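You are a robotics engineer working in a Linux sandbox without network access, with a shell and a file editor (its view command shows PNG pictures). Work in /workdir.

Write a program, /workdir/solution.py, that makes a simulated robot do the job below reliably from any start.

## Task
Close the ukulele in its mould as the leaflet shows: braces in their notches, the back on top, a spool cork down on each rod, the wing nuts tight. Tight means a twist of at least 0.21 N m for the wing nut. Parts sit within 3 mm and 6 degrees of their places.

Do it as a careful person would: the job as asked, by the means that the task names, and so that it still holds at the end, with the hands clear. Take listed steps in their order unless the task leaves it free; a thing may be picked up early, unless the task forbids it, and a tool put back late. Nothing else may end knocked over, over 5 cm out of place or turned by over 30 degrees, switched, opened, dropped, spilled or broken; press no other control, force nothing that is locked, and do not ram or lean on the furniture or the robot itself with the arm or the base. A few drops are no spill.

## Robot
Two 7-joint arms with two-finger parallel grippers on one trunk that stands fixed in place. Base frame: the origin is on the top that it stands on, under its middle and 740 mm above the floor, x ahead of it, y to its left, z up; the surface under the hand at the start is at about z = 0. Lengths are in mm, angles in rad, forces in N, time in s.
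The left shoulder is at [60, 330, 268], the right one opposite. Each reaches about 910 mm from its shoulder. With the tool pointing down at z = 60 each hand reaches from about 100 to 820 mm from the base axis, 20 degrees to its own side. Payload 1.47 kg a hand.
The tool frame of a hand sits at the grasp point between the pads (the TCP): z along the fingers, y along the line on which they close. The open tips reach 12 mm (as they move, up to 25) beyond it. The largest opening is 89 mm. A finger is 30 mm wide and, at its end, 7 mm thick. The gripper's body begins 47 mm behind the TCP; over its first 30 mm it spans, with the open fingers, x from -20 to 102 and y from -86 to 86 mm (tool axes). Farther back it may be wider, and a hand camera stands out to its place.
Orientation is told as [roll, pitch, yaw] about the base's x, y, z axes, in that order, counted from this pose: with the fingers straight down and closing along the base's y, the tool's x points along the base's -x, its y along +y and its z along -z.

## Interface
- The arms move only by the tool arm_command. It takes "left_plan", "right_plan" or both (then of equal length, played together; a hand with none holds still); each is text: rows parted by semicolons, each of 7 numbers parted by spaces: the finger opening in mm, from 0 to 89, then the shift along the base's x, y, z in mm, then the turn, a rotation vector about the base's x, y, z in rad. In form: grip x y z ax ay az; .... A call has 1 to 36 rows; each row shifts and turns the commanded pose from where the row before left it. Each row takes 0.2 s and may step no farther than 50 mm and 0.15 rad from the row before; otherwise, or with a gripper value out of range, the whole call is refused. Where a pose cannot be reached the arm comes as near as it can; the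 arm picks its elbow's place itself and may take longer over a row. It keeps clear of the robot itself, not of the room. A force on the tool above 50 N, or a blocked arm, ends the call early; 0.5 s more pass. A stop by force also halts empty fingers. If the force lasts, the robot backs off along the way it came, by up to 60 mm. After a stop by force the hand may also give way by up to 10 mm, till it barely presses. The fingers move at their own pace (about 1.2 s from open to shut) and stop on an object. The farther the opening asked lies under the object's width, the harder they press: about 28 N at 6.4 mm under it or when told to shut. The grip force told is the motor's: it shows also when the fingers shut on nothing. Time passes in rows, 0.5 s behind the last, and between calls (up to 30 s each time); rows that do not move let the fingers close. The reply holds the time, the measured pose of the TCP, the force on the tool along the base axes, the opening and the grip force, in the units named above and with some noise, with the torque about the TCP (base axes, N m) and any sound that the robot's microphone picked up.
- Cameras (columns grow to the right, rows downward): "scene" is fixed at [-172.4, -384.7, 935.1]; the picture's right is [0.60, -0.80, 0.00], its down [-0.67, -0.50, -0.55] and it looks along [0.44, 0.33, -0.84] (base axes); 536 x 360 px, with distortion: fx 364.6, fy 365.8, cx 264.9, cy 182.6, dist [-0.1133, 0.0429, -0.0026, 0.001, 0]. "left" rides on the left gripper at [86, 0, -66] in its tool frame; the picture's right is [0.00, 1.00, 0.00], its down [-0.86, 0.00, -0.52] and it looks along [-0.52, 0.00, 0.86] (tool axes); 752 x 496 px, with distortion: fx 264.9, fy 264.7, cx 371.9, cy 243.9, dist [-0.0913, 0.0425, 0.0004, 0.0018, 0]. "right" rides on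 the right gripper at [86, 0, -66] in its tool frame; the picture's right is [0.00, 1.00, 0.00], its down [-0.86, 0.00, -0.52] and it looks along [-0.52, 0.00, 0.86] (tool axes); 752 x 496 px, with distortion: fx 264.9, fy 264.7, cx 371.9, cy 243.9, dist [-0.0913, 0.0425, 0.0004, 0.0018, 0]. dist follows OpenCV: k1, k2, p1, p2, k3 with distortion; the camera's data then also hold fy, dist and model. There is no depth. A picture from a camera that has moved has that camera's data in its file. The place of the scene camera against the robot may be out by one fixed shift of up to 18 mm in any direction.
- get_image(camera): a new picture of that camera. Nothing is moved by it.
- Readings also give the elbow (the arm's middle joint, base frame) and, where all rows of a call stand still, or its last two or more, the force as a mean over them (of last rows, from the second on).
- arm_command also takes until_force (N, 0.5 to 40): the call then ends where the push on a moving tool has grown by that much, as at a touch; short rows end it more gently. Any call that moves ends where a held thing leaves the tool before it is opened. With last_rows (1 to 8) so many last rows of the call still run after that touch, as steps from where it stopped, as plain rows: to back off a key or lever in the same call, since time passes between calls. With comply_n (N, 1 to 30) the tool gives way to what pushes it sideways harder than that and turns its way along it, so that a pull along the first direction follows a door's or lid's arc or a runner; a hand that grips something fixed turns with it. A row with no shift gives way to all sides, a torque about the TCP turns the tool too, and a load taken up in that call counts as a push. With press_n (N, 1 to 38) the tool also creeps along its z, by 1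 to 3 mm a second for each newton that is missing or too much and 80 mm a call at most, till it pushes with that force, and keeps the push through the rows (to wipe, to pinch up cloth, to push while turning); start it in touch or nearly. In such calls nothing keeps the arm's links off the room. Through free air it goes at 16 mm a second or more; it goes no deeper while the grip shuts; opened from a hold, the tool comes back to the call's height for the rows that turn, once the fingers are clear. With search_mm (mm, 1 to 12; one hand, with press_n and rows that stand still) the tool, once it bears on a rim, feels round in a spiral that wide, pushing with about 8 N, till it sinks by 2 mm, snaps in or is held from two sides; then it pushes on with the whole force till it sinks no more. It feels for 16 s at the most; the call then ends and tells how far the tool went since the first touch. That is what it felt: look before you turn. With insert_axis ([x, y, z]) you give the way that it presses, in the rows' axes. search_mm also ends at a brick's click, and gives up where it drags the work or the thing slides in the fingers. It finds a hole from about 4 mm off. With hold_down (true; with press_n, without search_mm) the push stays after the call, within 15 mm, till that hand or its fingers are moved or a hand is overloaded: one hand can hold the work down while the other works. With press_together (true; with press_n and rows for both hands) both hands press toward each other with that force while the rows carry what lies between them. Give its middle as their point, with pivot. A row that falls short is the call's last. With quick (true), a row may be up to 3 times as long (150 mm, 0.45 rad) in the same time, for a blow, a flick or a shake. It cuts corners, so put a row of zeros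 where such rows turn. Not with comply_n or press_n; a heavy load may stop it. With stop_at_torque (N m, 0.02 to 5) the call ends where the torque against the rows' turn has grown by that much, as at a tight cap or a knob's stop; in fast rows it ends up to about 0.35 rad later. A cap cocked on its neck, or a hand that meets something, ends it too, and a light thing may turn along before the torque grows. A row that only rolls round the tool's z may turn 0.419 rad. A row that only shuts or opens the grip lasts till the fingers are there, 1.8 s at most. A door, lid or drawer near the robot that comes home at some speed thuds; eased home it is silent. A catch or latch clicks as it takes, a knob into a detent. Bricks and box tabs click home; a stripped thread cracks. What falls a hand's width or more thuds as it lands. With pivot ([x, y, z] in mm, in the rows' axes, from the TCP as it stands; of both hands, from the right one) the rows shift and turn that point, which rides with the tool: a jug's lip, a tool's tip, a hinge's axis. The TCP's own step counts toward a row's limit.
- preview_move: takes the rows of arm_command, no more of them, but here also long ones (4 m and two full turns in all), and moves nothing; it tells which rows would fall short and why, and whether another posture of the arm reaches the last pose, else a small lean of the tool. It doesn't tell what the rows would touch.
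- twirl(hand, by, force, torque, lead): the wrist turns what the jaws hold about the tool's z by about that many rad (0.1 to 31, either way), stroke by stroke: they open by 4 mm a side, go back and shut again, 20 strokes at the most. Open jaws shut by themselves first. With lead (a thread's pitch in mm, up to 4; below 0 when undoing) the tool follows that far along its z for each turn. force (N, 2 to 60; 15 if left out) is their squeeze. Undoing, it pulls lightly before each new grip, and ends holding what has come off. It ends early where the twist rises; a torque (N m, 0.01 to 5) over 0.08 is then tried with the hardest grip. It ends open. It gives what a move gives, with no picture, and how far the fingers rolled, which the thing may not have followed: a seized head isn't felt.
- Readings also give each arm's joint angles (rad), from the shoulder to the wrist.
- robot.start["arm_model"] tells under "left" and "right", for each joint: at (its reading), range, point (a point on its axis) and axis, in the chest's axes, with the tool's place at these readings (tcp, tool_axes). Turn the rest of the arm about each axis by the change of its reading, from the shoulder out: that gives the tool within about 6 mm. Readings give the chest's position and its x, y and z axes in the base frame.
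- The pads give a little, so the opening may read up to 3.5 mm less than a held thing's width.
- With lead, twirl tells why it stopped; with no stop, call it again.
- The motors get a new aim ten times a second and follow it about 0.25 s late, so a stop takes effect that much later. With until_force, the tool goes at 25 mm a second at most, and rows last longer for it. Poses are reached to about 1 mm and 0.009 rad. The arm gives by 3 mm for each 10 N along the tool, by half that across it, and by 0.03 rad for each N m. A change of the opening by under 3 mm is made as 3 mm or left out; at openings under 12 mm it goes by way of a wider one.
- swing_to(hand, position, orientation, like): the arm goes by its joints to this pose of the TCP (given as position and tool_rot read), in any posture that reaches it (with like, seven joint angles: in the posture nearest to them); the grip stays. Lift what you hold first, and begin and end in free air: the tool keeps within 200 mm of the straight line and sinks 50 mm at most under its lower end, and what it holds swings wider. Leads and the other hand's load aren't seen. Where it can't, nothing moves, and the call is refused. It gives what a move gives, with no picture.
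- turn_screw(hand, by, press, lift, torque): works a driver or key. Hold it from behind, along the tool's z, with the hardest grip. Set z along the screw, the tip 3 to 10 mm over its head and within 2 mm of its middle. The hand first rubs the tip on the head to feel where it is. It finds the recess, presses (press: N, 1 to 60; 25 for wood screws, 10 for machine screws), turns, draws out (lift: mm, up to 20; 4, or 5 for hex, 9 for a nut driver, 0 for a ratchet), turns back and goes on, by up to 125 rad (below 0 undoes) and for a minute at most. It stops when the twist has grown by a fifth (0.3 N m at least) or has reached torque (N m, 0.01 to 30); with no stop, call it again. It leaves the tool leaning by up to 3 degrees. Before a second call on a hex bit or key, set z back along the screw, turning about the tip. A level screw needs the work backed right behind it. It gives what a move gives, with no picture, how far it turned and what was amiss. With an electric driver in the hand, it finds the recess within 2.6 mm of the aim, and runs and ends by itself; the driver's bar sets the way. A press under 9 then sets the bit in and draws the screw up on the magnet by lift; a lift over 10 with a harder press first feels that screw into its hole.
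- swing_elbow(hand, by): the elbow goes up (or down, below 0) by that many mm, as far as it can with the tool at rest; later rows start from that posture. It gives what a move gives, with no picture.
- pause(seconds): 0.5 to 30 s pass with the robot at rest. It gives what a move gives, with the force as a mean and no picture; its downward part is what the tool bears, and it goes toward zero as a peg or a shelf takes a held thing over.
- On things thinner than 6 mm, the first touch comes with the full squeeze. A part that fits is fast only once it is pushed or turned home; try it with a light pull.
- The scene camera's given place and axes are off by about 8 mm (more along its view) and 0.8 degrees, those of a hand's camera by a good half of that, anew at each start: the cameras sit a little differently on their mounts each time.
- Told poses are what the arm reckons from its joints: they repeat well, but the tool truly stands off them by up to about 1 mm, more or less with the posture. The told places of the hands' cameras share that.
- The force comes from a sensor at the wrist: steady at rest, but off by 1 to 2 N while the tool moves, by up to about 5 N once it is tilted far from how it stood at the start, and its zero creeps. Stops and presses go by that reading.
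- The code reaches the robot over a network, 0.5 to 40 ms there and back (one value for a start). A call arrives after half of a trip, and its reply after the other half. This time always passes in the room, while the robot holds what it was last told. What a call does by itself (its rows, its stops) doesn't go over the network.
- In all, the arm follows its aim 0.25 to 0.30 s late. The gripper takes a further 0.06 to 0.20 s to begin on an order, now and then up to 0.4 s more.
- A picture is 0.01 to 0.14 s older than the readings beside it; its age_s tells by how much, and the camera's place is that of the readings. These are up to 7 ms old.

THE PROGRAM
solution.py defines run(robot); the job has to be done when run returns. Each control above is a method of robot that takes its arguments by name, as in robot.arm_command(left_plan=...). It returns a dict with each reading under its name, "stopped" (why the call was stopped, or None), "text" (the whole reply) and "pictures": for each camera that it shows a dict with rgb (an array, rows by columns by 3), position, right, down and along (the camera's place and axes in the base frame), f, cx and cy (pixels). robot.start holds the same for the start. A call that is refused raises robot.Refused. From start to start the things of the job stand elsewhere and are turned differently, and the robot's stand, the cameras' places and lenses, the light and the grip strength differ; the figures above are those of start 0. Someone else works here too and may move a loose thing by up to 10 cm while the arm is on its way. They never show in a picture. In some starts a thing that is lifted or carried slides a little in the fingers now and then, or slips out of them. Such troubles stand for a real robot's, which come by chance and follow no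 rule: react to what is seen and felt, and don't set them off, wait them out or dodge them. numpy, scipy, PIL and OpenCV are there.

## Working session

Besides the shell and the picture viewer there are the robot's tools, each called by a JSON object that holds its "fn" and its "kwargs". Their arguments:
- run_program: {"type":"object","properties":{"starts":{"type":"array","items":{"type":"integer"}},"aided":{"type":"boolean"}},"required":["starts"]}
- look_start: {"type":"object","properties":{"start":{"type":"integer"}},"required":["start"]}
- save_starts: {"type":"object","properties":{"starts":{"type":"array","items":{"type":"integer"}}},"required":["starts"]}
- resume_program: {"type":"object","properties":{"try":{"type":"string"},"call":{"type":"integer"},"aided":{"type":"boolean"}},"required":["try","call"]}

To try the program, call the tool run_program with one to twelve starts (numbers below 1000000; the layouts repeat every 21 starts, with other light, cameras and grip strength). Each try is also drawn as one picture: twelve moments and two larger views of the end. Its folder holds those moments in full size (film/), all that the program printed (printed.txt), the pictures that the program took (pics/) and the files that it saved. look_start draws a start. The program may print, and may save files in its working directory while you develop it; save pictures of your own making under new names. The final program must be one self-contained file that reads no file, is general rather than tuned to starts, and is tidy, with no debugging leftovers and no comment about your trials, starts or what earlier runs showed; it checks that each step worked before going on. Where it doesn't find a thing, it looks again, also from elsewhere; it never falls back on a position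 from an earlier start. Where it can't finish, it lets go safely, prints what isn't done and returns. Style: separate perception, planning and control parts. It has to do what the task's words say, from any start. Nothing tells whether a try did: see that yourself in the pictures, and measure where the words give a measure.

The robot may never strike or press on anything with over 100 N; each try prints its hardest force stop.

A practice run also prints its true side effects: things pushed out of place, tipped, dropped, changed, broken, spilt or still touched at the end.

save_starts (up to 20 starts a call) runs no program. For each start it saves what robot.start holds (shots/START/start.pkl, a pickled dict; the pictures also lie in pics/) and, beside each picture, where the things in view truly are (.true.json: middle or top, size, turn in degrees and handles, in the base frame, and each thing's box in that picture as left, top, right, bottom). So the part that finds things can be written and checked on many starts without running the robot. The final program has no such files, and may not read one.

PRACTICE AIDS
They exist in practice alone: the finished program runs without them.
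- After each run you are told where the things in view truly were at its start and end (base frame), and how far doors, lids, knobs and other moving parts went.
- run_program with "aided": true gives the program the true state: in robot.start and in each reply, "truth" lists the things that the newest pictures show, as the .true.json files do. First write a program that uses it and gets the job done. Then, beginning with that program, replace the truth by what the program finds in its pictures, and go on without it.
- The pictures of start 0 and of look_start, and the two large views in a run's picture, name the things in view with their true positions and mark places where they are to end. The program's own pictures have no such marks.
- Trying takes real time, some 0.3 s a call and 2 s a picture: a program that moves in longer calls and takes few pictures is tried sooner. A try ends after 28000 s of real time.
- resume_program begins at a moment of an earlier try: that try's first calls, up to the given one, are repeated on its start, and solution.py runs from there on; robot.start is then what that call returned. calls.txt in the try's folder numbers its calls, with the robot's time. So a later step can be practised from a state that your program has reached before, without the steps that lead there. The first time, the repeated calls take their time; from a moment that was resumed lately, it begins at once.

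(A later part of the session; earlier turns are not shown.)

```bash
cd /workdir; cat src/55_bench.py src/60_space.py src/62_views.py src/64_grasps.py
```

```text
# ======================================================================================
# Perception: the bench
# ======================================================================================

LEVELS = np.array([5, 9, 15, 20, 28, 38, 50, 62, 73, 84, 98, 114, 132, 155, 180, 205, 235, 275, 2000], np.float32)
TALLEST, WALL = LEVELS[-2:]


class Bench:
    """A map of how high things may stand. Each line of sight that ends on the mat proves its way free."""

    def __init__(self, shoulders, robot_balls):
        self.grid = Grid((-250, -900), (900, 1100), 2.5)
        self.carved = np.full(self.grid.shape, TALLEST)
        self.mat_views = np.zeros(self.grid.shape, np.uint8)
        self.robot_room = np.concatenate([circle(ball[3] + 30, count=8) + ball[:3] for ball in robot_balls]
                                         + [corners((0, 520), (-450, 450), (0,))])
        for middle, radius, height in ([(s, 230, 155) for s in shoulders] + [(s, 85, 0) for s in shoulders]
                                       + [(CAMERA_POST[0], 65, 0)]):
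            self.lower(circle(radius) + middle[:3], height)

    def cells(self, points):
        return (np.asarray(points)[:, 1::-1] - self.grid.low[::-1]) / self.grid.step

    def mask(self, polygon, margin=0.0):
        mask = np.zeros(self.grid.shape, np.uint8)
        cv2.fillPoly(mask, [np.rint(self.cells(polygon) * 16).astype(np.int32)], 1, shift=4)
        size = 2 * round(margin / self.grid.step) + 1
        return cv2.dilate(mask, cv2.getStructuringElement(cv2.MORPH_ELLIPSE, (size, size))) > 0

    def lower(self, polygon, height):
        mask = self.mask(polygon)
        self.carved[mask] = np.minimum(self.carved[mask], height)

    def carve(self, picture):
        eye = place(picture.pose)
        ground = picture.sample(picture.mat, picture.project(self.grid.at(0)), cv2.BORDER_CONSTANT)
        ground = cv2.erode(ground * (norm(self.grid.xy - eye[:2]) < 1.8 * eye[2]), np.ones((2, 2), np.uint8))
        self.mat_views = cv2.add(self.mat_views, ground)
        foot = self.cells(eye[None])[0]
        for z in np.r_[0, LEVELS[LEVELS < min(eye[2] - 40, TALLEST)]]:
            scale = 1 - z / eye[2]
            free = cv2.warpAffine(ground * 255, np.c_[scale * np.eye(2), (1 - scale) * foot], ground.shape[::-1])
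            self.carved[(free > 200) & (self.carved > z)] = z

    def mat_outline(self):
        seen = cv2.morphologyEx((self.mat_views > 0).astype(np.uint8), cv2.MORPH_OPEN, np.ones((3, 3), np.uint8))
        _, labels, stats, _ = cv2.connectedComponentsWithStats(seen)
        areas = stats[1:, cv2.CC_STAT_AREA]
        large = np.r_[False, areas > 0.1 * areas.max(initial=0)][labels]
        return convex_outline(np.vstack([self.grid.at(0)[large], circle(10)]))

    def take_out(self, part):
        """Clears a part's own lump from the map; from now on its model stands for it."""
        for polygon, top in footprints(part):
            mask = self.mask(polygon, 5)
            self.carved[mask & (self.carved < top + 1.5 * norm(np.ptp(polygon[:, :2], axis=0)))] = 0

    def heights(self, mould, parts):
        """The map with the walls, the mould and the given parts in it.

        The bench stands against walls ahead and on the right; it is open behind and adjoins another on the left."""
        mat = self.mat_outline()
        heights = self.carved.copy()
        heights[self.grid.xy[..., 0] < mat[:, 0].min() + 10] = 0
        room = convex_outline(np.vstack([mat, mat - 500 * X, mat + 250 * Y, self.robot_room]))
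        heights[~self.mask(room)] = WALL
        stamps = [stamp for part in parts for stamp in footprints(part)]
        if mould is not None:
            heights[self.mask(convex_outline(carry(mould, BOARD)), 2.5)] = BOARD_TOP
            heights[self.mask(carry(mould, body_line(3, 0)))] = RIM
            heights[self.mask(carry(mould, body_line(-11, 0)))] = BODY_FLOOR
            stamps += [(carry(mould, solid), top) for solid, top in MOULD_FITTINGS]
        for polygon, top in stamps:
            mask = self.mask(polygon)
            heights[mask] = np.maximum(heights[mask], top)
        return heights


def convex_outline(points):
    return points[cv2.convexHull(points[:, :2].astype(np.float32), returnPoints=False)[:, 0]]


def footprints(part):
    """Outlines from above, each with its height, that cover a part."""
    shape = part.kind.shape
    outlines = [convex_outline(carry(part.pose, solid)) for solid in shape.solids + shape.covers]
    outlines += [carry(part.pose, line) for line, _ in shape.lines if not shape.solids]
    tops = [carry(part.pose, points)[:, 2].max() for points in shape.solids + shape.covers + [l for l, _ in shape.lines]]
    return list(zip(outlines, tops))


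# ======================================================================================
# Planning: free space and arm motions
# ======================================================================================

class Space:
    """Distances to the things on the bench, from a map of their heights."""

    def __init__(self, grid, heights):
        self.grid = grid
        self.sideways = np.stack([
            np.maximum(cv2.distanceTransform((heights <= below).astype(np.uint8), cv2.DIST_L2, 5).clip(0, 500) - 0.5, 0)
            for below in np.r_[0, LEVELS[:-1]]], -1) * grid.step

    def clearance(self, points):
        above = np.maximum(points[..., 2:] - LEVELS, 0)
        return np.sqrt((self.sideways[self.grid.cell(points)] ** 2 + above ** 2).min(-1))


def ball_gaps(a, a_radii, b, b_radii):
    """The narrowest gap between two sets of balls."""
    squares = dot(a, a)[..., :, None] + dot(b, b)[..., None, :] - 2 * a @ transposed(b)
    return (np.sqrt(np.maximum(squares, 0)) - a_radii[:, None] - b_radii).min((-1, -2))


class Mover:
    """Plans collision-free motions for one arm while the other one stands still."""

    SWING_MARGIN = 22.0
    JOINT_WEIGHTS = np.array([1.0, 1.0, 1.0, 0.8, 0.6, 0.6, 0.3])

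    def __init__(self, arm, joints, space, other_balls):
        self.arm, self.joints, self.space = arm, joints, space
        self.others = np.vstack([CAMERA_POST, other_balls])

    def tool_gap(self, T, balls):
        """The gap between balls that ride on the tool and the things on the bench."""
        points = balls[:, :3] @ transposed(T[..., :3, :3]) + T[..., None, :3, 3]
        above_bench = np.where(balls[:, 3] > BLADE, points[..., 2], np.inf)
        return (np.minimum(self.space.clearance(points), above_bench) - balls[:, 3]).min(-1)

    def arm_gap(self, q, balls):
        """The gap between the arm's links and the bench, and between the robot's parts."""
        middles, T = self.arm.balls(q)
        radii, link = ARM_BALLS[:, 4], self.arm.ball_links
        tool = balls[:, :3] @ transposed(T[..., :3, :3]) + T[..., None, :3, 3]
        moving, low, high = link > 1, link <= 2, link >= 5
        everything = np.concatenate([middles[..., moving, :], tool], -2)
        front = np.concatenate([middles[..., high, :], tool], -2)
        return np.min([
            (np.minimum(self.space.clearance(middles[..., moving, :]), middles[..., moving, 2]) - radii[moving]).min(-1),
            ball_gaps(everything, np.r_[radii[moving], balls[:, 3]], self.others[:, :3], self.others[:, 3]),
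            ball_gaps(front, np.r_[radii[high], balls[:, 3]], middles[..., low, :], radii[low]),
            ball_gaps(tool, balls[:, 3], middles[..., link == 3, :], radii[link == 3]),
            ball_gaps(tool, balls[:, 3], middles[..., link == 5, :], radii[link == 5]) + 15], 0)

    def gap(self, q, balls):
        return np.minimum(self.arm_gap(q, balls), self.tool_gap(self.arm.forward(q), balls))

    def travel(self, q0, q1):
        return norm((q1 - q0) * self.JOINT_WEIGHTS)

    def awkwardness(self, q):
        """Low for postures with the elbow up, the wrist unflipped and the joints off their limits."""
        elbow = self.arm.balls(q)[0][..., 13, 2]
        room = np.minimum(q - self.arm.limits[:, 0], self.arm.limits[:, 1] - q)
        return (0.6 * abs(q[..., 2]) + 0.5 * abs(q[..., 4]) + (565 - elbow) / 250
                + 3 * np.maximum(0.4 - room, 0).sum(-1))

    def postures(self, poses, balls, roll=0.0, margin=10.0):
        """The postures at the first pose from which the arm can follow all poses, best first.

        At the last pose the wrist must also be free to roll on by the given angle."""
        q = cost = None
        for T in reversed(poses):
            options = self.arm.postures(T)
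            if q is None and roll:
                options = options[abs(options[:, 6] + roll) < self.arm.limits[6, 1] - 0.25]
            own = self.awkwardness(options) / len(poses)
            if q is not None and len(options):
                jumps = abs(options[:, None] - q).max(-1)
                own = own + np.where(jumps < 0.6, cost + 0.5 * jumps, np.inf).min(1)
            best = np.argsort(own)[:60]
            best = best[np.isfinite(own[best])]
            if not len(best):
                return np.zeros((0, 7)), np.zeros(0)
            gap = self.arm_gap(options[best], balls)
            keep = gap > margin
            q, cost = options[best][keep], (own[best] + np.maximum(30 - gap, 0) / 30)[keep]
            if not len(q):
                break
        order = np.argsort(cost)
        return q[order], cost[order]

    def swing_is_free(self, q0, q1, balls, margin):
        share = np.linspace(0, 1, 3 + int(self.travel(q0, q1) / 0.04))[:, None]
        q = q0 + share * (q1 - q0)
        path = self.arm.forward(q)[:, :3, 3]
        off_line = norm(path - path[0] - share * (path[-1] - path[0])).max()
        sink = min(path[0, 2], path[-1, 2]) - path[:, 2].min()
        if off_line > 170 or sink > 35:
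            return False
        return bool((self.gap(q[1:-1:4], balls) > margin).all() and (self.gap(q[1:-1], balls) > margin).all())

    def route(self, q0, q1, balls, rng, direct=True):
        """Postures that lead from q0 to q1 by swings of the joints, or None (a lazy road map)."""
        margin = min(self.SWING_MARGIN, self.gap(np.array([q0, q1]), balls).min() - 2)
        if direct and self.swing_is_free(q0, q1, balls, margin):
            return [q1]
        for spread in (0.15, 0.35, 0.7, 1.0):
            share = np.clip(rng.random((250, 1)) + spread * rng.normal(size=(250, 7)) / 2, 0, 1)
            q = q0 + share * (q1 - q0) + spread * rng.normal(size=(250, 7)) * (0.7, 1, 0.7, 1, 0.7, 1, 0.3)
            q = np.clip(q, self.arm.limits[:, 0] + 0.2, self.arm.limits[:, 1] - 0.2)
            q = np.vstack([q0, q1, q[(self.gap(q, balls) > self.SWING_MARGIN + 10) & (abs(q[:, 5]) > 0.15)]])
            lengths = self.travel(q, q[:, None]) ** 1.5 + 1.0
            lengths[0, 1] = lengths[1, 0] = np.inf
            proven = set()
            for _ in range(250):
                before = dijkstra(lengths, indices=1, return_predecessors=True)[1]
                if before[0] < 0:
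                    break
                path = [0]
                while path[-1] != 1:
                    path.append(before[path[-1]])
                for a, b in zip(path, path[1:]):
                    if (a, b) not in proven and not self.swing_is_free(q[a], q[b], balls, margin):
                        lengths[a, b] = lengths[b, a] = np.inf
                        break
                    proven.add((a, b))
                else:
                    return list(q[path[1:]])
        return None


# ======================================================================================
# Planning: where to look from, and where to wait
# ======================================================================================

def viewing(eye, target, yaw):
    """The tool pose that has the camera at the eye, with the clear part of its picture on the target."""
    sight = unit(np.asarray(target, float) - eye)
    T = pose(R=spin(unit(np.cross(sight, Z)), math.acos(-sight[2]))) @ tool_pose((0, 0, 0), yaw, 0.26)
    return shift(*(eye - carry(T, place(CAMERA_IN_TOOL)))) @ T


def views_of(target, eye, yaw):
    """Tool poses that show a target, each with a cost for how far it strays from the wanted eye and yaw."""
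    steps = [(0, 0, 0), (0, 0, 90)] + [step for radius in (70, 150, 260) for step in circle(radius, count=6)]
    return [(norm(np.array(step)) / 120 + abs(turned) / 1.5, viewing(np.add(eye, step), target, yaw + turned))
            for step in steps for turned in np.radians((0, 40, -40, 90, -90, 180))]


def survey_plan(mould, again):
    """Targets, eyes and yaws that cover the bench around the mould; they differ each time."""
    height, aside, yaw = (430, 0, 0.0) if not again else (350, 100 * (again % 2), 0.9 * again)
    for row, y in enumerate(range(aside - 420, aside + 421, 210)):
        columns = [(-220, yaw + math.pi / 2 * (-1) ** row), (60, yaw)] + [(230, yaw)] * (y < -100)
        for x, turned in columns[::(-1) ** row]:
            target = place(mould) + (x, y, 0)
            yield target, target + (-40 * (x > 100), 0, height), turned


def waiting_postures(mover):
    """Postures with the hand drawn in, all round the arm's foot."""
    found = []
    for radius, azimuth in itertools.product((260, 380), np.radians(range(-150, 180, 30))):
        where = shift(*mover.arm.points[0]) @ turn(Z, azimuth) @ shift(radius, 0, 130)
        found += list(mover.postures([tool_pose(place(where), azimuth + math.pi)], OPEN_TOOL)[0][:1])
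    return np.array(found).reshape(-1, 7)


# ======================================================================================
# Planning: grasps, and moves of parts
# ======================================================================================

@dataclass(eq=False)
class Grasp:
    """The tool's pose in a part's frame, the part's width there, and the opening to come with.

    A grasp is fine if the part can be fitted with it. With tips_up the part can be stood upright.
    A cramped one has a finger so near the mould's board that it must find its depth by feel."""
    tool: np.ndarray
    width: float
    opening: float
    cost: float
    fine: bool = False
    tips_up: bool = False
    cramped: bool = False


def pinch(x, y, low, yaw, pitch, width):
    """The tool pose whose finger tips, shut on that width, meet over (x, y) and end at the height low."""
    lean, toward_corner = tool_pose((0, 0, 0), yaw, pitch), np.clip(pitch * 30, -11, 11)
    tip = carry(lean, (-toward_corner, 0, finger_reach(width)))
    return shift(*((x, y, low + (15 - abs(toward_corner)) * abs(math.sin(pitch))) - tip)) @ lean


def grasps_of(kind, rest):
    """The ways to take a part that lies in one of its rests."""
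    found, pitches, quarter = [], (0, 0.3, -0.3, 0.55, -0.5, 0.8), math.pi / 2

    def add(x, y, low, yaws, pitches, width, rooms, cost=0.0, **uses):
        for yaw, pitch, (rank, room) in itertools.product(yaws, pitches, enumerate(rooms)):
            tool = inverse(kind.rests[rest]) @ pinch(x, y, low, yaw, pitch, width)
            found.append(Grasp(tool, width, width + room, cost + 2.5 * abs(pitch) + 0.3 * rank, **uses))

    if kind in BRACES:
        end = kind.length / 2
        for x in (0, 12, -12, end - 30, 30 - end, end - 12, 12 - end):
            for low, cost in ((1.5, 0), (4, 1)) if rest else ((3, 0), (6.5, 0.6)):
                add(x, 0, low, (0, math.pi), pitches, 13 if rest else 7, (17, 9), cost + abs(x) / 30, fine=not rest)
    elif kind is BACK:
        add(0, -8.5, 8, (quarter, -quarter), pitches, 22, (22,), fine=True)
    elif kind is SPOOL and not rest:
        add(0, 0, 4, np.radians(range(0, 360, 15)), pitches, 37, (18, 10), fine=True)
    elif kind is NUT and not rest:
        add(0, 0, 11, (0, math.pi), (0,), 2.6, (19,), fine=True)
        add(0, 0, 10, (0, math.pi), pitches[1:], 2.6, (19,))
        add(0, 0, 2, (0, math.pi), (0,), 13, (12,), 0.5)
        add(0, 0, 7, (quarter, -quarter), pitches, 32.6, (14,), 0.5)
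    elif kind is NUT:
        add(0, -12, 1.3, (quarter,), (0,), 32.6, (14, 9), tips_up=True)
        add(0, -4, 1.3, (quarter, -quarter), pitches, 32.6, (14, 9), 0.2)
        add(0, 0, 1.3, (0, math.pi), (0,), 16.8, (14, 9), 0.4)
    return found


def cramped_grasps(part, mould):
    """Pinches at the ends of a brace that lies along the board, with one finger hard by its side."""
    found, end = [], part.kind.length / 2 - 3
    for x, side, yaw in itertools.product((end, -end), (1, -1), (0, math.pi)):
        flank = carry(part.pose, [(x - np.sign(x) * inward, side * 3.5, 6.5) for inward in (0, 15)])
        gap = (abs(carry(inverse(mould), flank)[:, :2]) - BOARD[-1, :2]).max(1).min()
        beside = carry(inverse(mould), flank[0] + 12 * side * part.pose[:3, 1])
        depth = 7 if gap > 8.5 else flank[:, 2].min() - BOARD_TOP
        if (abs(beside[:2]) < BOARD[-1, :2]).all() and depth > 1:
            tool = shift(0, -3.3 * side, 6.5 - 13) @ pinch(x, 0, 6, yaw, 0, 7)
            found.append(Grasp(tool, 7, 16, 3 - depth / 4, cramped=True))
    return found


def part_balls(part):
    """Balls that cover a part."""
    points = part.kind.points
    if part.kind in BRACES:
        points = np.linspace(-X, X, 15) * part.kind.length / 2
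    elif len(points) > 30:
        points = points[::len(points) // 24]
    return np.c_[carry(part.pose, points), np.full(len(points), BLADE if part.kind in BRACES else 2)]


@dataclass(eq=False)
class Reach:
    """A pose of the tool, how far above it the arm comes in, and in which posture."""
    pose: np.ndarray
    hover: float
    joints: np.ndarray
    cost: float


@dataclass(eq=False)
class Move:
    """Taking a part and putting it into a seat, or down elsewhere as the part `laid`."""
    mover: Mover
    part: Part
    grasp: Grasp
    take: Reach
    put: Reach
    cost: float
    seat: Seat = None
    laid: Part = None


def cheapest(options, work_out, patience, most=400):
    """Works out options, each with its least cost, from the cheapest on, till some more have worked."""
    found = []
    for least, option in sorted(options, key=lambda option: option[0])[:most]:
        if not np.isfinite(least) or len(found) >= patience or any(least > result.cost for result in found):
            break
        result = work_out(least, option)
        if result is not None:
            found.append(result)
    return min(found, key=lambda result: result.cost, default=None)


class Planner:
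    """Chooses the hand, the grasp and the postures that bring a part toward its seat."""

    STAND_UP = 1.08

    def __init__(self, movers, mould, on_mat, shunned):
        self.movers, self.mould, self.shunned = movers, mould, shunned
        self.space = movers[0].space
        spots = around(place(mould), 450, 22).at(1).reshape(-1, 3)
        self.spots = spots[on_mat(spots) & (self.space.clearance(spots) > 32)] * (1, 1, 0)
        self.puts = {}

    def tightness(self, poses, opening, blades=True):
        """A cost for little room round the tool at each pose; infinite where there is none."""
        balls, gap = tool_balls(opening), self.movers[0].tool_gap
        body = gap(poses, balls[balls[:, 3] > BLADE])
        tips = gap(poses, balls[balls[:, 3] <= BLADE]) if blades else 5
        return np.where((body > 4) & (tips > 0.8), np.maximum(25 - body, 0) / 12 + np.maximum(4 - tips, 0) / 4, np.inf)

    def reach(self, mover, T, balls, start, cost, roll=0.0):
        """The best way for an arm to come straight down to a pose, or None."""
        hovers = np.array([90, 130, 180, 240, 300])
        gaps = np.minimum(mover.tool_gap(np.array([shift(z=z) @ T for z in hovers]), balls), 26)
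        for hover in sorted({hovers[gaps.argmax()], hovers[0]}, reverse=True):
            path = [shift(z=z) @ T for z in np.linspace(hover, 0, 2 + hover // 60)]
            postures, costs = mover.postures(path, balls, roll)
            if len(costs):
                costs = costs + 0.1 * mover.travel(start, postures) + (26 - gaps[hovers == hover][0]) / 10
                costs = costs + sum(3 for arm, tried in self.shunned if arm is mover.arm and is_like(tried, T))
                return Reach(T, hover, postures[costs.argmin()], cost + costs.min())
        return None

    def into_seat(self, mover, part, grasp, seats):
        """The best seat for a part in that grasp, with the way there."""
        key = mover, part.kind, grasp.tool[2].round(2).tobytes() if part.kind is SPOOL else grasp.tool.round(2).tobytes()
        if key not in self.puts:
            balls = np.vstack([tool_balls(grasp.width), part_balls(Part(part.kind, inverse(grasp.tool)))])
            sweep = np.linspace(0, math.pi, 7) if part.kind is NUT else np.zeros(1)
            options = []
            for seat in (seat for seat in seats if seat.kind is part.kind):
                for yaw in seat.yaws:
                    T = self.mould @ seat.pose @ turn(Z, yaw) @ grasp.tool
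                    poses = np.array([shift(z=-12 * (part.kind is NUT)) @ T @ turn(Z, roll) for roll in sweep])
                    cost = self.tightness(poses, max(grasp.opening, 42 * (part.kind is NUT)), part.kind is not NUT)
                    options.append((cost.max(), (seat, T)))

            def work_out(cost, option):
                put = self.reach(mover, option[1], balls, mover.joints, cost, sweep[-1])
                return put and Move(mover, part, grasp, None, put, put.cost, seat=option[0])

            self.puts[key] = cheapest(options, work_out, 12)
        return self.puts[key]

    def onto_bench(self, mover, part, grasp, start, seats, relays):
        """The best free spot to put a part down in that grasp, from which it can go on."""
        rest = 0 if grasp.tips_up else part.rest
        lying = part.kind.rests[part.rest]
        if grasp.tips_up:
            lying = turn(X, -self.STAND_UP) @ shift(0, -8.5, 0) @ lying
            lying = shift(z=-carry(lying, part.kind.points)[:, 2].min()) @ lying
        outline = part_balls(Part(part.kind, part.kind.rests[rest]))[:, :3] * (1, 1, 0)
        frames = np.array([pose(spot) @ turn(Z, yaw) for spot in self.spots for yaw in np.radians(range(0, 360, 30))])
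        room = self.space.clearance(outline @ transposed(frames[:, :3, :3]) + frames[:, None, :3, 3]).min(1)
        frames, room = frames[room > 20], room[room > 20]
        high_room = self.space.clearance(frames[:, :3, 3] + 90 * Z)
        radius = norm(frames[:, :2, 3] - mover.arm.points[0, :2])
        costs = (np.maximum(45 - room, 0) / 25 + np.maximum(110 - high_room, 0) / 60 + abs(radius - 420) / 300
                 + self.tightness(frames @ lying @ grasp.tool, grasp.opening))
        balls = np.vstack([tool_balls(grasp.width), part_balls(Part(part.kind, inverse(grasp.tool)))])

        def work_out(cost, frame):
            put = self.reach(mover, frame @ lying @ grasp.tool, balls, start, cost)
            laid = Part(part.kind, frame @ part.kind.rests[rest], rest)
            onward = put and self.move(laid, seats, relays - 1, patience=1)
            return onward and Move(mover, part, grasp, None, put, put.cost + onward.cost / 2, laid=laid)

        return cheapest(zip(costs + np.random.default_rng(0).random(len(costs)) / 2, frames), work_out, 4, 80)

    def move(self, part, seats, relays=0, patience=6):
        """The best move for a part; with relays it may be put down so many times on its way."""
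        grasps = [grasp for grasp in grasps_of(part.kind, part.rest) if (
            grasp.fine if not relays else grasp.tips_up if (part.kind, part.rest, relays) == (NUT, 1, 1) else True)]
        costs = [grasp.cost + self.tightness(part.pose @ grasp.tool, grasp.opening) for grasp in grasps]
        if relays and part.kind in BRACES and not part.rest:
            for grasp in cramped_grasps(part, self.mould):
                grasps.append(grasp)
                costs.append(grasp.cost + self.tightness(shift(z=8) @ part.pose @ grasp.tool, grasp.opening, False))
        failed = set()

        def work_out(cost, option):
            mover, grasp = option
            if mover in failed:
                return None
            balls = np.vstack([tool_balls(grasp.opening), part_balls(Part(part.kind, inverse(grasp.tool)))])
            take = self.reach(mover, part.pose @ grasp.tool, balls, mover.joints, cost)
            if take is None:
                return None
            if relays:
                onward = self.onto_bench(mover, part, grasp, take.joints, seats, relays)
                failed.update([mover] * (onward is None and abs(grasp.cost) < 0.5))
            else:
                onward = self.into_seat(mover, part, grasp, seats)
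            return onward and replace(onward, part=part, grasp=grasp, take=take, cost=take.cost + onward.cost)

        options = [(cost, (mover, grasp)) for cost, grasp in zip(costs, grasps) for mover in self.movers]
        return cheapest(options, work_out, 2 if relays else patience)

    def best_move(self, parts, seats):
        """The move that brings one of the parts on with the fewest relays, or None."""
        best = None
        for relays in range(3):
            for part in parts:
                if best is None or best.cost > 3 + 3 * relays:
                    move = self.move(part, seats, relays)
                    if move is not None and (best is None or move.cost + 4 * relays < best.cost):
                        best = replace(move, cost=move.cost + 4 * relays)
            if best is not None and best.cost < 8 + 4 * relays:
                break
        return best


def is_like(A, B):
    offset, rotation = difference(A, B)
    return norm(offset) < 25 and norm(rotation) < 0.25
```

```bash
cd /workdir; cat src/70_hand.py src/75_rig.py; for f in dev/p1.py dev/sv.py dev/load.py dev/rec.py dev/am2.py dev/mk.sh dev/x2.py dev/fake2.py dev/d1.py; do echo "#### $f"; cat $f; done
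```

```text
# ======================================================================================
# Control: one hand
# ======================================================================================

class Trouble(Exception):
    """A step went otherwise than planned."""


class Hand:
    """One arm with its gripper and its camera. A held part has its pose in the tool frame."""

    def __init__(self, robot, name, readings):
        self.robot, self.name, self.readings = robot, name, readings
        chest = pose(readings['chest position'], np.array(readings['chest axes']).T)
        self.arm = Arm(readings['arm_model'][name], chest, mirrored=name == 'left')
        self.camera = Camera(inverse(self.pose) @ told_pose(readings['pictures'][name]))
        self.grip = FULLY_OPEN
        self.held = None

    def reading(self, name):
        return np.array(self.readings[f'{self.name}_{name}'])

    @property
    def pose(self):
        roll, pitch, yaw = self.reading('tool_rot')
        return tool_pose(self.reading('position'), yaw, pitch, roll)

    @property
    def joints(self):
        return self.reading('joint angles')

    @property
    def opening(self):
        return float(self.reading('opening'))

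    @property
    def tool_balls(self):
        return np.vstack([tool_balls(self.opening)] + ([part_balls(self.held)] if self.held else []))

    @property
    def balls(self):
        return self.arm.all_balls(self.joints, self.tool_balls)

    def call(self, control, **arguments):
        """Runs one of the robot's controls; gives why it was stopped, or None."""
        try:
            self.readings.update(getattr(self.robot, control)(**arguments))
        except self.robot.Refused as refusal:
            raise Trouble(f'{control} was refused: {refusal}') from refusal
        return self.readings['stopped']

    def play(self, rows, **options):
        plan = '; '.join(' '.join(f'{value:.5f}' for value in (self.grip, *row)) for row in rows)
        return self.call('arm_command', **{self.name + '_plan': plan}, **options)

        self.grip = opening
        self.play(np.zeros((1, 6)))

    def glide(self, target, step=30.0, **options):
        """Moves along a straight line, so many mm a row; gives why it was stopped, or None."""
        offset, rotation = difference(self.pose, target)
        count = min(36, 1 + int(max(norm(offset) / step, norm(rotation) / 0.12)))
        return self.play([np.r_[offset, rotation] / count] * count, **options)

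    def move_to(self, target, step=30.0, **options):
        """Glides to a pose that has to be reached."""
        stopped = self.glide(target, step, **options)
        offset, rotation = difference(self.pose, target)
        if stopped or norm(offset) > 4 or norm(rotation) > 0.05:
            raise Trouble(f'the {self.name} hand fell short: {stopped}')

    def rise(self, height, step=30.0):
        self.move_to(shift(z=height) @ self.pose, step)

    def swing(self, joints):
        T = self.arm.forward(joints)
        angles = Rotation.from_matrix((T @ POINTING_DOWN)[:3, :3]).as_euler('xyz')
        stopped = self.call('swing_to', hand=self.name, position=place(T).tolist(), orientation=angles.tolist(),
                            like=joints.tolist())
        if stopped:
            raise Trouble(f'the {self.name} arm was stopped: {stopped}')

    def picture(self, other_balls):
        data = self.robot.get_image(camera=self.name)['pictures'][self.name]
        own_balls = self.balls[:len(ARM_BALLS)][self.arm.ball_links < 5]
        return Picture(data, self.camera, self.opening, np.vstack([CAMERA_POST, own_balls, other_balls]))


# ======================================================================================
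# Control: both arms, and looking around
# ======================================================================================

class Rig:
    """Moves the two arms over the bench and keeps what their cameras have found."""

    def __init__(self, robot):
        readings = dict(robot.start)
        self.hands = [Hand(robot, name, readings) for name in ('right', 'left')]
        self.rng = np.random.default_rng(0)
        self.start_balls = np.vstack([hand.balls for hand in self.hands])
        self.bench = self.blank_bench()
        self.mould = None
        self.parts = []
        self.space = None
        self.update_space()

    def blank_bench(self):
        return Bench([hand.arm.points[0] for hand in self.hands], self.start_balls)

    def update_space(self):
        self.space = Space(self.bench.grid, self.bench.heights(self.mould, self.parts))

    def other(self, hand):
        return self.hands[hand is self.hands[0]]

    def mover(self, hand):
        return Mover(hand.arm, hand.joints, self.space, self.other(hand).balls)

    def lone_mover(self, hand):
        """A mover that counts on the other arm to make way."""
        return Mover(hand.arm, hand.joints, self.space, self.other(hand).balls[:len(ARM_BALLS)][:FIXED_BALLS])

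    def swing(self, hand, joints):
        """Swings an arm along a free route; tells whether there was one."""
        for attempt in range(3):
            route = self.mover(hand).route(hand.joints, joints, hand.tool_balls, self.rng, direct=not attempt)
            if route is None:
                return False
            try:
                for q in route:
                    hand.swing(q)
                return True
            except Trouble:
                if hand.readings['stopped']:
                    raise
        return False

    def make_way(self, hand, balls, wanted):
        """Draws an arm in, so that it keeps the wanted gap to some balls if it can."""
        def gap(q):
            own = hand.arm.all_balls(q, hand.tool_balls)[FIXED_BALLS:]
            return min(wanted, ball_gaps(own[:, :3], own[:, 3], balls[:, :3], balls[:, 3]))

        present = gap(hand.joints)
        if present >= wanted:
            return
        mover = self.mover(hand)
        options = [q for q in waiting_postures(mover) if mover.gap(q, hand.tool_balls) > 35 and gap(q) > present + 5]
        options.sort(key=lambda q: abs(q[0]) / 2 + mover.travel(hand.joints, q) / 4 - gap(q) / 20)
        for q in options[:4]:
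            if self.swing(hand, q):
                return

    def go(self, hand, joints, descent=0.0):
        """Brings an arm into a posture; the other arm makes way for it and for its descent from there."""
        needed = [hand.arm.all_balls(joints, hand.tool_balls)[FIXED_BALLS:] - (0, 0, z, 0) for z in (0, descent)]
        self.make_way(self.other(hand), np.vstack(needed), 70)
        if self.swing(hand, joints):
            return
        on_the_way = [hand.arm.all_balls(q, hand.tool_balls) for q in np.linspace(hand.joints, joints, 6)]
        self.make_way(self.other(hand), np.vstack(needed + on_the_way), 200)
        if not self.swing(hand, joints):
            raise Trouble(f'no way for the {hand.name} arm')

    def look(self, hand):
        return hand.picture(self.other(hand).balls)

    def view(self, hands, target, eye, yaw):
        """Pictures a target from about the given eye, with the first hand that suits; None if none can."""
        best = None
        for rank, hand in enumerate(hands):
            mover, balls = self.lone_mover(hand), hand.tool_balls
            for cost, T in sorted(views_of(target, eye, yaw), key=lambda view: view[0]):
                if best and best[0] < cost + rank + 0.5:
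                    break
                if mover.tool_gap(T, balls) > 30:
                    postures, costs = mover.postures([T], balls, margin=25)
                    costs = costs + cost + rank + 0.15 * mover.travel(hand.joints, postures)
                    if len(costs) and (not best or costs.min() < best[0]):
                        best = costs.min(), hand, postures[costs.argmin()]
        if not best:
            return None
        _, hand, joints = best
        try:
            self.go(hand, joints)
        except Trouble:
            return None
        return self.look(hand)

    def chart(self, picture, pictures):
        if picture is not None:
            pictures.append(picture)
            self.bench.carve(picture)
            self.update_space()

    def find_the_mould(self):
        """First pictures from high up, along the bench until one shows the mould."""
        pictures = []
        for hand in self.hands:
            hand.rise(max(0, TALLEST + 70 - place(hand.pose)[2]))
        for turn_of, y in enumerate((-130, 150, -400, 450, 100, 650)):
            hand = self.hands[turn_of % 2]
            picture = self.view([hand], (300, y, 0), (300, y, 450), 0)
            if picture is not None and not hand.camera.mat_colour.any():
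                learn_mat_colour(hand.camera, [picture])
            self.chart(picture, pictures)
            self.mould = find_mould(pictures[-2:]) if turn_of else None
            if self.mould is not None:
                return pictures
        raise Trouble('the mould is not to be seen')

    def survey(self, again=0):
        """Pictures of the bench all round the mould, each taken by the nearer hand."""
        pictures = []
        for target, eye, yaw in survey_plan(self.mould, again):
            self.chart(self.view(self.hands[::1 if target[1] < 40 else -1], target, eye, yaw), pictures)
        return pictures

    def calibrate(self, pictures):
        """Looks at the mould from all sides to learn how each camera sits, then draws the map anew."""
        for hand in self.hands[::-1]:
            for yaw in np.radians((90, 0, -90, 180)):
                self.chart(self.view([hand], place(self.mould), place(self.mould) + (-30, 0, 300), yaw), pictures)
            own = [picture for picture in pictures if picture.camera is hand.camera]
            learn_mat_colour(hand.camera, own)
            hand.mould = calibrate(hand.camera, own, self.mould)
        self.mould = min(self.hands, key=lambda hand: norm(hand.arm.points[0] - place(self.mould))).mould
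        self.bench = self.blank_bench()
        for picture in pictures:
            self.bench.carve(picture)


#### dev/p1.py
"""offline planning on the survey maps"""
import sys; sys.path.insert(0,'dev')
from sv import *
from fake2 import F
def state(n):
    f=f'v/st{n}.pkl'; rob=F(n%21); rig=S.Rig(rob); kinds={k.name:k for k in S.BRACES+[S.BACK,S.SPOOL,S.NUT,S.BRACE_REST]}
    if not os.path.exists(f):
        cams,P,M,T=prep(n); m=M['left']; B=rig.blank_bench()
        for p in P: B.carve(p)
        rows=pickle.load(open(f'v/det{n}.pkl','rb'))[0]
        pickle.dump((m,B.carved,B.mat_views,[(r[1],r[8],r[3]) for r in rows if r[7]]),open(f,'wb'))
    rig.mould,rig.bench.carved,rig.bench.mat_views,parts=pickle.load(open(f,'rb'))
    rig.parts=[S.Part(kinds[k],T,r) for k,T,r in parts]
    for p in rig.parts: rig.bench.take_out(p)
    rig.update_space(); return rob,rig
def describe(m):
    g=m.grasp; T=m.take.pose; pit=np.degrees(np.arcsin(T[2,0]))
    return '%s %s r%d %s cost %.1f (%.1f,%.1f) pitch %.0f op %.0f hov %d/%d q5 %.1f/%.1f -> %s'%(m.part.kind.name,S.place(m.part.pose)[:2].round(),m.part.rest,'LR'[int(m.mover.arm.points[0,1]<0)],m.cost,m.take.cost,m.put.cost,pit,g.opening,m.take.hover,m.put.hover,m.take.joints[4],m.put.joints[4],'seat' if m.seat else ('up ' if g.tips_up else 'cramped ' if g.cramped else 'RELAY ')+str(S.place(m.laid.pose)[:2].round()))
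if __name__=='__main__':
  lim=float(sys.argv[1])
  for n in map(int,sys.argv[2:]):
    rob,rig=state(n); t=time.time(); mat=rig.bench.mask(rig.bench.mat_outline()); fixed=[]; count=0
    for seats in S.seats_by_step():
        while any(s.part is None for s in seats):
            op=[s for s in seats if s.part is None]; parts=[p for p in rig.parts if p not in fixed and any(s.kind is p.kind for s in op)]
            t1=time.time(); PL=S.Planner([rig.lone_mover(h) for h in rig.hands],rig.mould,lambda x:mat[rig.bench.grid.cell(x)],[]); m=PL.best_move(parts,op); count+=1
            if m is None or count>40:
                print(n,'NO MOVE',[(p.kind.name,S.place(p.pose)[:2].round(),p.rest) for p in parts],round(time.time()-t1))
                for p in parts: rig.parts.remove(p)
                rig.update_space(); break
            if m.take.cost+m.put.cost>lim or (m.laid and not m.grasp.tips_up) or time.time()-t1>20: print(n,describe(m),'t %.0f'%(time.time()-t1))
            h=[h for h in rig.hands if h.arm is m.mover.arm][0]
            try:
                h.readings[h.name+'_opening']=m.grasp.opening; rig.go(h,m.take.joints,m.take.hover); rig.parts.remove(m.part); rig.update_space()
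                h.held=S.Part(m.part.kind,S.inverse(m.grasp.tool)); h.readings[h.name+'_opening']=m.grasp.width; rig.go(h,m.put.joints,m.put.hover)
            except S.Trouble as e: print(n,'TROUBLE',e,'held' if h.held else 'empty',describe(m))
            h.held=None
            if m.part in rig.parts: rig.parts.remove(m.part)
            if m.seat: m.seat.part=S.Part(m.part.kind,rig.mould@m.seat.pose); fixed.append(m.seat.part); rig.parts.append(m.seat.part)
            else: rig.parts.append(m.laid)
            rig.update_space()
    print(n,'moves',count,'swings',rob.sw,'time',round(time.time()-t),flush=True)
#### dev/sv.py
"""survey replay: prep(n) -> cams, pictures, moulds, truth (cached calibration)"""
import sys,time; sys.path.insert(0,'dev')
from load import *
S=module()
def runof(n): return glob.glob(f'/workdir/runs/01[01]_start{n}')[0].split('/')[-1]
def alltruth(run):
    T={}
    for name,kw,r,t in pickle.load(open(f'/workdir/runs/{run}/log.pkl','rb')):
        for x in r.get('truth') or []:
            if not any(k[0]==x['name'] and np.linalg.norm(np.subtract(k[1],x['centre']))<3 for k in T): T[(x['name'],tuple(x['centre']))]=x
    return list(T.values())
def prep(n):
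    run=runof(n); f=f'/workdir/v/cal{n}.pkl'; st=pickle.load(open(f'/workdir/runs/{run}/log.pkl','rb'))[0][2]
    if os.path.exists(f):
        c,M=pickle.load(open(f,'rb')); cams={h:S.Camera(*v) for h,v in c.items()}; cams,P=pictures(S,run,cams)
    else:
        cams,P=pictures(S,run); M={}
        for h in cams: S.learn_mat_colour(cams[h],[p for p in P if p.s['cam']==h])
        m=S.find_mould(P[:2])
        for h in cams: M[h]=S.calibrate(cams[h],[p for p in P if p.s['cam']==h],m)
        pickle.dump(({h:(c.mount,c.correction,c.mat_colour) for h,c in cams.items()},M),open(f,'wb'))
    return cams,P,M,alltruth(run)
def crops(P,xyz,k=4,r=70,sc=4,items=()):
    Q=sorted((p for p in P if p.shows(p.project(np.array([xyz],float)))[0]),key=lambda p:np.linalg.norm(S.place(p.pose)-xyz))[:k]; out=[]
    for p in Q:
        u,v=(p.project(np.array([xyz],float))[0]*sc).astype(int); im=overlay(S,p,items,sc); im=cv2.copyMakeBorder(im,r*sc,r*sc,r*sc,r*sc,cv2.BORDER_CONSTANT); out.append(im[v:v+2*r*sc,u:u+2*r*sc])
    while len(out)<k: out.append(np.zeros((2*r*sc,2*r*sc,3),np.uint8))
    return np.hstack(out)
#### dev/load.py
import pickle,cv2,numpy as np,sys,glob,os,importlib.util,json
np.set_printoptions(precision=2,suppress=True,linewidth=170)
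def module(files=None):
    src=''.join(open(f).read() for f in (files or sorted(glob.glob('/workdir/src/*.py'))))
    open('/workdir/dev/_all.py','w').write(src)
    spec=importlib.util.spec_from_file_location('sol','/workdir/dev/_all.py'); S=importlib.util.module_from_spec(spec); sys.modules['sol']=S; spec.loader.exec_module(S); return S
def load(run):
    """yields log entries with rgb restored"""
    d='/workdir/runs/'+run; L=pickle.load(open(d+'/log.pkl','rb'))
    files={}
    for f in glob.glob(d+'/pics/*.png'):
        im=cv2.imread(f)[...,::-1]; files[int(im.sum())]=f
    for name,kw,r,t in L:
        for c,p in (r.get('pictures') or {}).items():
            f=files.get(p['sum'])
            if f: p['rgb']=cv2.imread(f)[...,::-1].copy(); p['file']=f
    return L
def shots(run):
    L=load(run); last={}; tag=None; out=[]
    for name,kw,r,t in L:
        if name=='note': tag=kw.get('tag'); continue
        last.update({k:v for k,v in r.items() if k not in('pictures','truth')})
        if name=='get_image': out.append(dict(cam=kw['camera'],data=r['pictures'][kw['camera']],tag=tag,last=dict(last),truth=r.get('truth')))
    return L[0][2],out
def truths(n):
    th={}
    for c in ('scene','left','right'):
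        for x in json.load(open(f'/workdir/shots/{n}/pics/000_{c}.true.json'))['things']: th[(x['name'],tuple(x['centre']))]=x
    return list(th.values())
def pictures(S,run,cams=None):
    st,sh=shots(run); cams=cams or {h:S.Camera(S.inverse(S.tool_pose(st[h+'_position'],*st[h+'_tool_rot'][::-1]))@S.told_pose(st['pictures'][h])) for h in('left','right')}
    arms={h:S.Arm(st['arm_model'][h],S.pose((0,0,268)),h=='left') for h in cams}; out=[]
    for s in sh:
        if s['cam']=='scene': continue
        b=[S.CAMERA_POST]
        for h in arms:
            m,T=arms[h].balls(np.array(s['last'][h+'_joint angles'])); B=np.c_[m,S.ARM_BALLS[:,4]]
            if h==s['cam']: b.append(B[arms[h].ball_links<5])
            else: t=S.tool_balls(s['last'][h+'_opening']); b+=[B,np.c_[S.carry(T,t[:,:3]),t[:,3]]]
        p=S.Picture(s['data'],cams[s['cam']],s['last'][s['cam']+'_opening'],np.vstack(b)); p.s=s; out.append(p)
    return cams,out
def overlay(S,p,items,sc=2):
    im=p.s['data']['rgb'][...,::-1].copy(); im[p.clear==0]//=2; im=cv2.resize(im,None,fx=sc,fy=sc,interpolation=cv2.INTER_CUBIC)
    for shape,T in items:
        pts,px,out,ti=S.edge_points(shape,p,S.inverse(p.pose)@T)
        if not len(pts): continue
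        off,st=S.edge_offsets(p,px,out,ti,2)
        for a,o,s in zip(px,off,st): cv2.circle(im,tuple(np.rint((a+.5)*sc-.5).astype(int).tolist()),1 if sc>3 else 0,(0,255,0) if abs(o)<1.1 and s>.054 else (255,0,255),-1)
    return im
#### dev/rec.py
# ---- development recorder (not part of the final program) ----
import pickle as _pk, time as _tm, traceback as _tb
class _Rec:
    def __init__(s, robot):
        s._r = robot; s.Refused = robot.Refused; s.start = dict(robot.start); s.log = []
        if 'arm_model' not in s.start: s.start.update(_pk.loads(_AM))
        s.log.append(('start', {}, s._slim(s.start), _tm.time()))
    def _slim(s, r):
        r = dict(r)
        if r.get('pictures'): r['pictures'] = {k: {**{a: b for a, b in v.items() if a != 'rgb'}, 'sum': int(v['rgb'].sum())} for k, v in r['pictures'].items()}
        return r
    def __getattr__(s, name):
        def call(**kw):
            try: r = getattr(s._r, name)(**kw)
            except s.Refused as e:
                s.log.append((name, kw, {'refused': str(e)}, _tm.time())); raise
            s.log.append((name, kw, s._slim(r), _tm.time())); return r
        return call
    def note(s, **kw): s.log.append(('note', kw, {}, _tm.time()))
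_run = run
def run(robot):
    rec = _Rec(robot)
    try: _run(rec)
    except Exception: print(_tb.format_exc())
    finally: _pk.dump(rec.log, open('log.pkl', 'wb')); print('real s', round(_tm.time() - rec.log[0][3]), 'cpu', round(_tm.process_time()))
#### dev/am2.py
_AM=b'\x80\x04\x95\xbc\x06\x00\x00\x00\x00\x00\x00}\x94\x8c\tarm_model\x94}\x94(\x8c\x04left\x94}\x94(\x8c\x02at\x94]\x94(G?\xe4\xfd\r\x06x\xc0\x05G\xbf\xd22"\x91\xfb?\xa7G\xbf\x97\xf3\x8cT6\xb8\xfaG@\x01\x0f<\xb3\xe5u:G\xbf{(\x0f\x12\xc2zcG?\xf4\xb4.\xdb\xb5\x9d\xdcG\xc0\x04\x0c\x88\xa4~\xcf\xeae\x8c\x05range\x94]\x94(]\x94(G\xc0\x08oD\x91)\x88\x90G@\x08oD\x91)\x88\x90e]\x94(G\xc0\x002V\xff\xc1\x15\xdfG@\x00y\xd5\xe4\xa3\x83\'e]\x94(G\xc0\x08oD\x91)\x88\x90G@\x08oD\x91)\x88\x90e]\x94(G\xbf\xaa\xce\xee\x0f<\xb3\xe5G@\tE\xbc\x01\xa3n/e]\x94(G\xc0\x08oD\x91)\x88\x90G@\x08oD\x91)\x88\x90e]\x94(G\xbf\xfa\x87i\xec,\xe4eG@\x08\xda\x80If{_e]\x94(G\xc0\x08oD\x91)\x88\x90G@\x08oD\x91)\x88\x90ee\x8c\x05point\x94]\x94(]\x94(G@N\x00\x00\x00\x00\x00\x00G@t\xa0\x00\x00\x00\x00\x00G\x00\x00\x00\x00\x00\x00\x00\x00e]\x94(G@N\x00\x00\x00\x00\x00\x00G@t\xa0\x00\x00\x00\x00\x00G\x00\x00\x00\x00\x00\x00\x00\x00e]\x94(G\xc0\x14ffffffG@w\xc1\x99\x99\x99\x99\x9aG@q\x94\xcc\xcc\xcc\xcc\xcde]\x94(G@A\xc0\x00\x00\x00\x00\x00G@u\xe6fffffG@r\x80\x00\x00\x00\x00\x00e]\x94(G@s\xe1\x99\x99\x99\x99\x9aG@a\xd6fffffG@qK33333e]\x94(G@s\xe1\x99\x99\x99\x99\x9aG@a\xd6fffffG@qK33333e]\x94(G@w\xb333333G@Xl\xcc\xcc\xcc\xcc\xcdG@fvfffffee\x8c\x04axis\x94]\x94(]\x94(G\x00\x00\x00\x00\x00\x00\x00\x00G\x00\x00\x00\x00\x00\x00\x00\x00G\xbf\xf0\x00\x00\x00\x00\x00\x00e]\x94(G?\xe3\x84M\x01:\x92\xa3G?\xe9\\(\xf5\xc2\x8f\\G\x00\x00\x00\x00\x00\x00\x00\x00e]\x94(G?\xcctS\x8e\xf3MjG\xbf\xc5\xe6\x9a\xd4,<\x9fG\xbf\xee\xb6\xae}Vl\xf4e]\x94(G?\xe2\xf0\xd8D\xd0\x13\xa9G?\xe9\xca\xc0\x83\x12n\x98G\xbf{\x08\x9a\x02u%Fe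]\x94(G\xbf\xe8\xc5m\\\xfa\xac\xdaG?\xe2C,\xa5zxlG?\xd1\x87\x93\xdd\x97\xf6+e]\x94(G?\xe2\xfd!\xff.H\xe9G?\xe9\xc1\xbd\xa5\x11\x9c\xe0G\xbf*6\xe2\xeb\x1cC-e]\x94(G?C\xa9*0U2aG\xbf*6\xe2\xeb\x1cC-G?\xf0\x00\x00\x00\x00\x00\x00ee\x8c\x06slides\x94]\x94(\x89\x89\x89\x89\x89\x89\x89e\x8c\x03tcp\x94]\x94(G@w\xb1\x99\x99\x99\x99\x9aG@Xl\xcc\xcc\xcc\xcc\xcdG@=\xe6fffffe\x8c\ttool_axes\x94]\x94(]\x94(G\xbf\xf0\x00\x00\x00\x00\x00\x00G\xbf*6\xe2\xeb\x1cC-G?C\xa9*0U2ae]\x94(G\xbf*6\xe2\xeb\x1cC-G?\xf0\x00\x00\x00\x00\x00\x00G?*6\xe2\xeb\x1cC-e]\x94(G\xbfC\xa9*0U2aG?*6\xe2\xeb\x1cC-G\xbf\xf0\x00\x00\x00\x00\x00\x00eeu\x8c\x05right\x94}\x94(h\x05]\x94(G?\xf6@9\xab\xf38qG\xbf\xe2\xa6\rEb\xe0\xa0G\xbf\xea\x05S&\x17\xc1\xbeG@\x01\x12\xd24\xeb\x9a\x17G\xbf\xda\x9b{\xf1\xe8\xe6\x08G?\xf7\x18\xd2^\xdd\x05)G\xc0\x03X\x05\xe5\xf3\x0e\x80eh\x07]\x94(]\x94(G\xc0\x08oD\x91)\x88\x90G@\x08oD\x91)\x88\x90e]\x94(G\xc0\x002V\xff\xc1\x15\xdfG@\x00y\xd5\xe4\xa3\x83\'e]\x94(G\xc0\x08oD\x91)\x88\x90G@\x08oD\x91)\x88\x90e]\x94(G\xbf\xaa\xce\xee\x0f<\xb3\xe5G@\tE\xbc\x01\xa3n/e]\x94(G\xc0\x08oD\x91)\x88\x90G@\x08oD\x91)\x88\x90e]\x94(G\xbf\xfa\x87i\xec,\xe4eG@\x08\xda\x80If{_e]\x94(G\xc0\x08oD\x91)\x88\x90G@\x08oD\x91)\x88\x90eeh\x10]\x94(]\x94(G@N\x00\x00\x00\x00\x00\x00G\xc0t\xa0\x00\x00\x00\x00\x00G\x00\x00\x00\x00\x00\x00\x00\x00e]\x94(G@N\x00\x00\x00\x00\x00\x00G\xc0t\xa0\x00\x00\x00\x00\x00G\x00\x00\x00\x00\x00\x00\x00\x00e]\x94(G@?\x19\x99\x99\x99\x99\x9aG\xc0~\x89\x99\x99\x99\x99\x9aG@n\x96fffffe]\x94(G@R\x80\x00\x00\x00\x00\x00G\xc0}\x1c\xcc\xcc\xcc\xcc\xcdG@p\x88\x00\x00\x00\x00\x00e]\x94(G@vC33333G\xc0p(\x00\x00\x00\x00\x00G@r;33333e]\x94(G@vC33333G\xc0p(\x00\x00\x00\x00\x00G@r;33333e]\x94(G@y\xd4\xcc\xcc\xcc\xcc\xcdG\xc0j\x06fffffG@hVfffffeeh\x19]\x94(]\x94(G\x00\x00\x00\x00\x00\x00\x00\x00G\x00\x00\x00\x00\x00\x00\x00\x00G?\xf0\x00\x00\x00\x00\x00\x00e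]\x94(G\xbf\xef{J#9\xc0\xecG?\xc6\xec\xbf\xb1[W?G\x00\x00\x00\x00\x00\x00\x00\x00e]\x94(G\xbf\xb97K\xc6\xa7\xef\x9eG\xbf\xe1S&\x17\xc1\xbd\xa5G?\xea\xb8Q\xeb\x85\x1e\xb8e]\x94(G\xbf\xe2(\xf5\xc2\x8f\\)G?\xe7\x08\x9a\x02u%FG?\xd9\x96R\xbd<6\x11e]\x94(G?\xe7\xcd5\xa8Xy>G?\xe5\x01:\x92\xa3\x05SG\xbf\xc0\'RT`\xaaee]\x94(G\xbf\xe5-w1\x8f\xc5\x05G?\xe7\xfd\x8a\xda\xb9\xf5ZG\xbfM}\xbfH\x7f\xcb\x92e]\x94(G?S\xa9*0U2aG\xbf*6\xe2\xeb\x1cC-G\xbf\xf0\x00\x00\x00\x00\x00\x00eeh"]\x94(\x89\x89\x89\x89\x89\x89\x89eh$]\x94(G@y\xd6fffffG\xc0j\t\x99\x99\x99\x99\x9aG@Fs33333eh&]\x94(]\x94(G\xbf\xf0\x00\x00\x00\x00\x00\x00G?:6\xe2\xeb\x1cC-G\xbfS\xa9*0U2ae]\x94(G?:6\xe2\xeb\x1cC-G?\xf0\x00\x00\x00\x00\x00\x00G\xbf*6\xe2\xeb\x1cC-e]\x94(G?S\xa9*0U2aG\xbf*6\xe2\xeb\x1cC-G\xbf\xf0\x00\x00\x00\x00\x00\x00eeuus.'
#### dev/mk.sh
#!/bin/sh
# usage: mk.sh [extra.py]
cat src/*.py $1 dev/am2.py dev/rec.py > solution.py; python3 -m py_compile solution.py
#### dev/x2.py
def run(robot):
    rig=Rig(robot); robot.note(tag='first')
    P=rig.find_the_mould(); robot.note(tag='survey')
    P+=rig.survey(); robot.note(tag='calib'); t=rig.hands[0].readings['time']
    rig.calibrate(P)
    print(len(P),t,rig.hands[0].readings['time'],[place(h.mould).round(1) for h in rig.hands])
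#### dev/fake2.py
"""kinematic fake: pictures are stubbed; uses a rough true map"""
import sys,time; sys.path.insert(0,'dev')
from load import *
S=module()
MY={0:90,1:40,2:40,3:90,4:140,5:340,6:40,7:40,8:40,9:90,10:140,11:40,12:340,13:40,14:490,15:-10,16:140,17:540,18:90,19:140,20:40}
class F:
    class Refused(Exception): pass
    def __init__(s,n):
        s.start=pickle.load(open(f'shots/{n}/start.pkl','rb')); s.st={k:v for k,v in s.start.items() if k!='pictures'}; s.n=0; s.sw=0
    def swing_to(s,hand,position,orientation,like): s.sw+=1; s.st[hand+'_joint angles']=like; s.st[hand+'_position']=position; s.st[hand+'_tool_rot']=orientation; return dict(s.st)
if __name__=='__main__':
  for n in map(int,sys.argv[1:]):
    f=F(n); rig=S.Rig(f); mx=308 if n in(0,15) else 358; t=time.time()
    rig.look=lambda h:(h.name,S.carry(h.pose,(86,0,-66)).round(),np.degrees(h.reading('tool_rot')).round(),h.joints.round(1))
    print(rig.view([rig.hands[0]],(300,-130,0),(300,-130,450),0)); print(rig.view([rig.hands[1]],(300,150,0),(300,150,450),0))
    rig.mould=S.shift(mx,MY[n]); rig.bench.mat_views[rig.bench.mask(S.corners((-40,mx+392),(MY[n]-1150,MY[n]+360),(0,))[[0,1,3,2]])]=1; rig.update_space()
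    for tg,eye,yaw in S.survey_plan(rig.mould,0): print(eye,round(yaw,1),rig.view(rig.hands[::1 if tg[1]<40 else -1],tg,eye,yaw),f.sw)
    print(time.time()-t)
#### dev/d1.py
import sys; sys.path.insert(0,'dev')
from sv import *
def match(parts,T):
    T=[t for t in T if any(k in t['name'] for k in('e brace','t brace','g brace','back','spool','wing','brace rest'))]; used=set(); out=[]
    for p in parts:
        c=(p.points.min(0)+p.points.max(0))/2 if p.kind is not S.NUT else S.carry(p.pose,(0,0,8.5))
        if p.kind is S.BACK: c=S.place(p.pose)
        d=[np.linalg.norm(c[:2]-t['centre'][:2]) if p.kind.name in t['name'] else 999 for t in T]; i=int(np.argmin(d))
        if d[i]>12 or i in used: out.append((p,c,None)); continue
        used.add(i); out.append((p,c,T[i]))
    return out,[t for i,t in enumerate(T) if i not in used]
if __name__=='__main__':
  for n in map(int,sys.argv[1:]):
    cams,P,M,T=prep(n); m=M['left']; t=time.time()
    B=S.Bench([np.array([60,330,268.]),np.array([60,-330,268.])],P[0].robot_balls)
    for p in P: B.carve(p)
    mat=B.mask(B.mat_outline())
    def allowed(x): a=abs(S.carry(S.inverse(m),x)); return (a[0]>110 or a[1]>153) and a[1]<520 and mat[B.grid.cell(x)]
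    parts=[]
    G=S.Grid((-60,m[1,3]-520),(760,m[1,3]+480),2); parts=S.find_parts(S.BRACE_REST,P,G,S.Floor(),allowed); F=S.Floor([(p.points,4) for p in parts[:1]])
    for k in(S.BRACES[0],S.BACK,S.SPOOL,S.NUT): parts+=S.find_parts(k,P,G,F,allowed)
    out,missed=match(parts,T); rows=[]
    for p,c,tr in out:
        V=sorted((q for q in P if q.shows(q.project(c[None]))[0]),key=lambda q:np.linalg.norm(S.place(q.pose)-c))[:5]
        rows.append((n,p.kind.name,c,p.rest,p.belief,np.array([p.score]),np.array([S.agreement(p.kind.shape,q,p.pose) for q in V]),tr,p.pose))
    pickle.dump((rows,missed),open(f'v/det{n}.pkl','wb')); print(n,round(time.time()-t),end='; ',flush=True)
```

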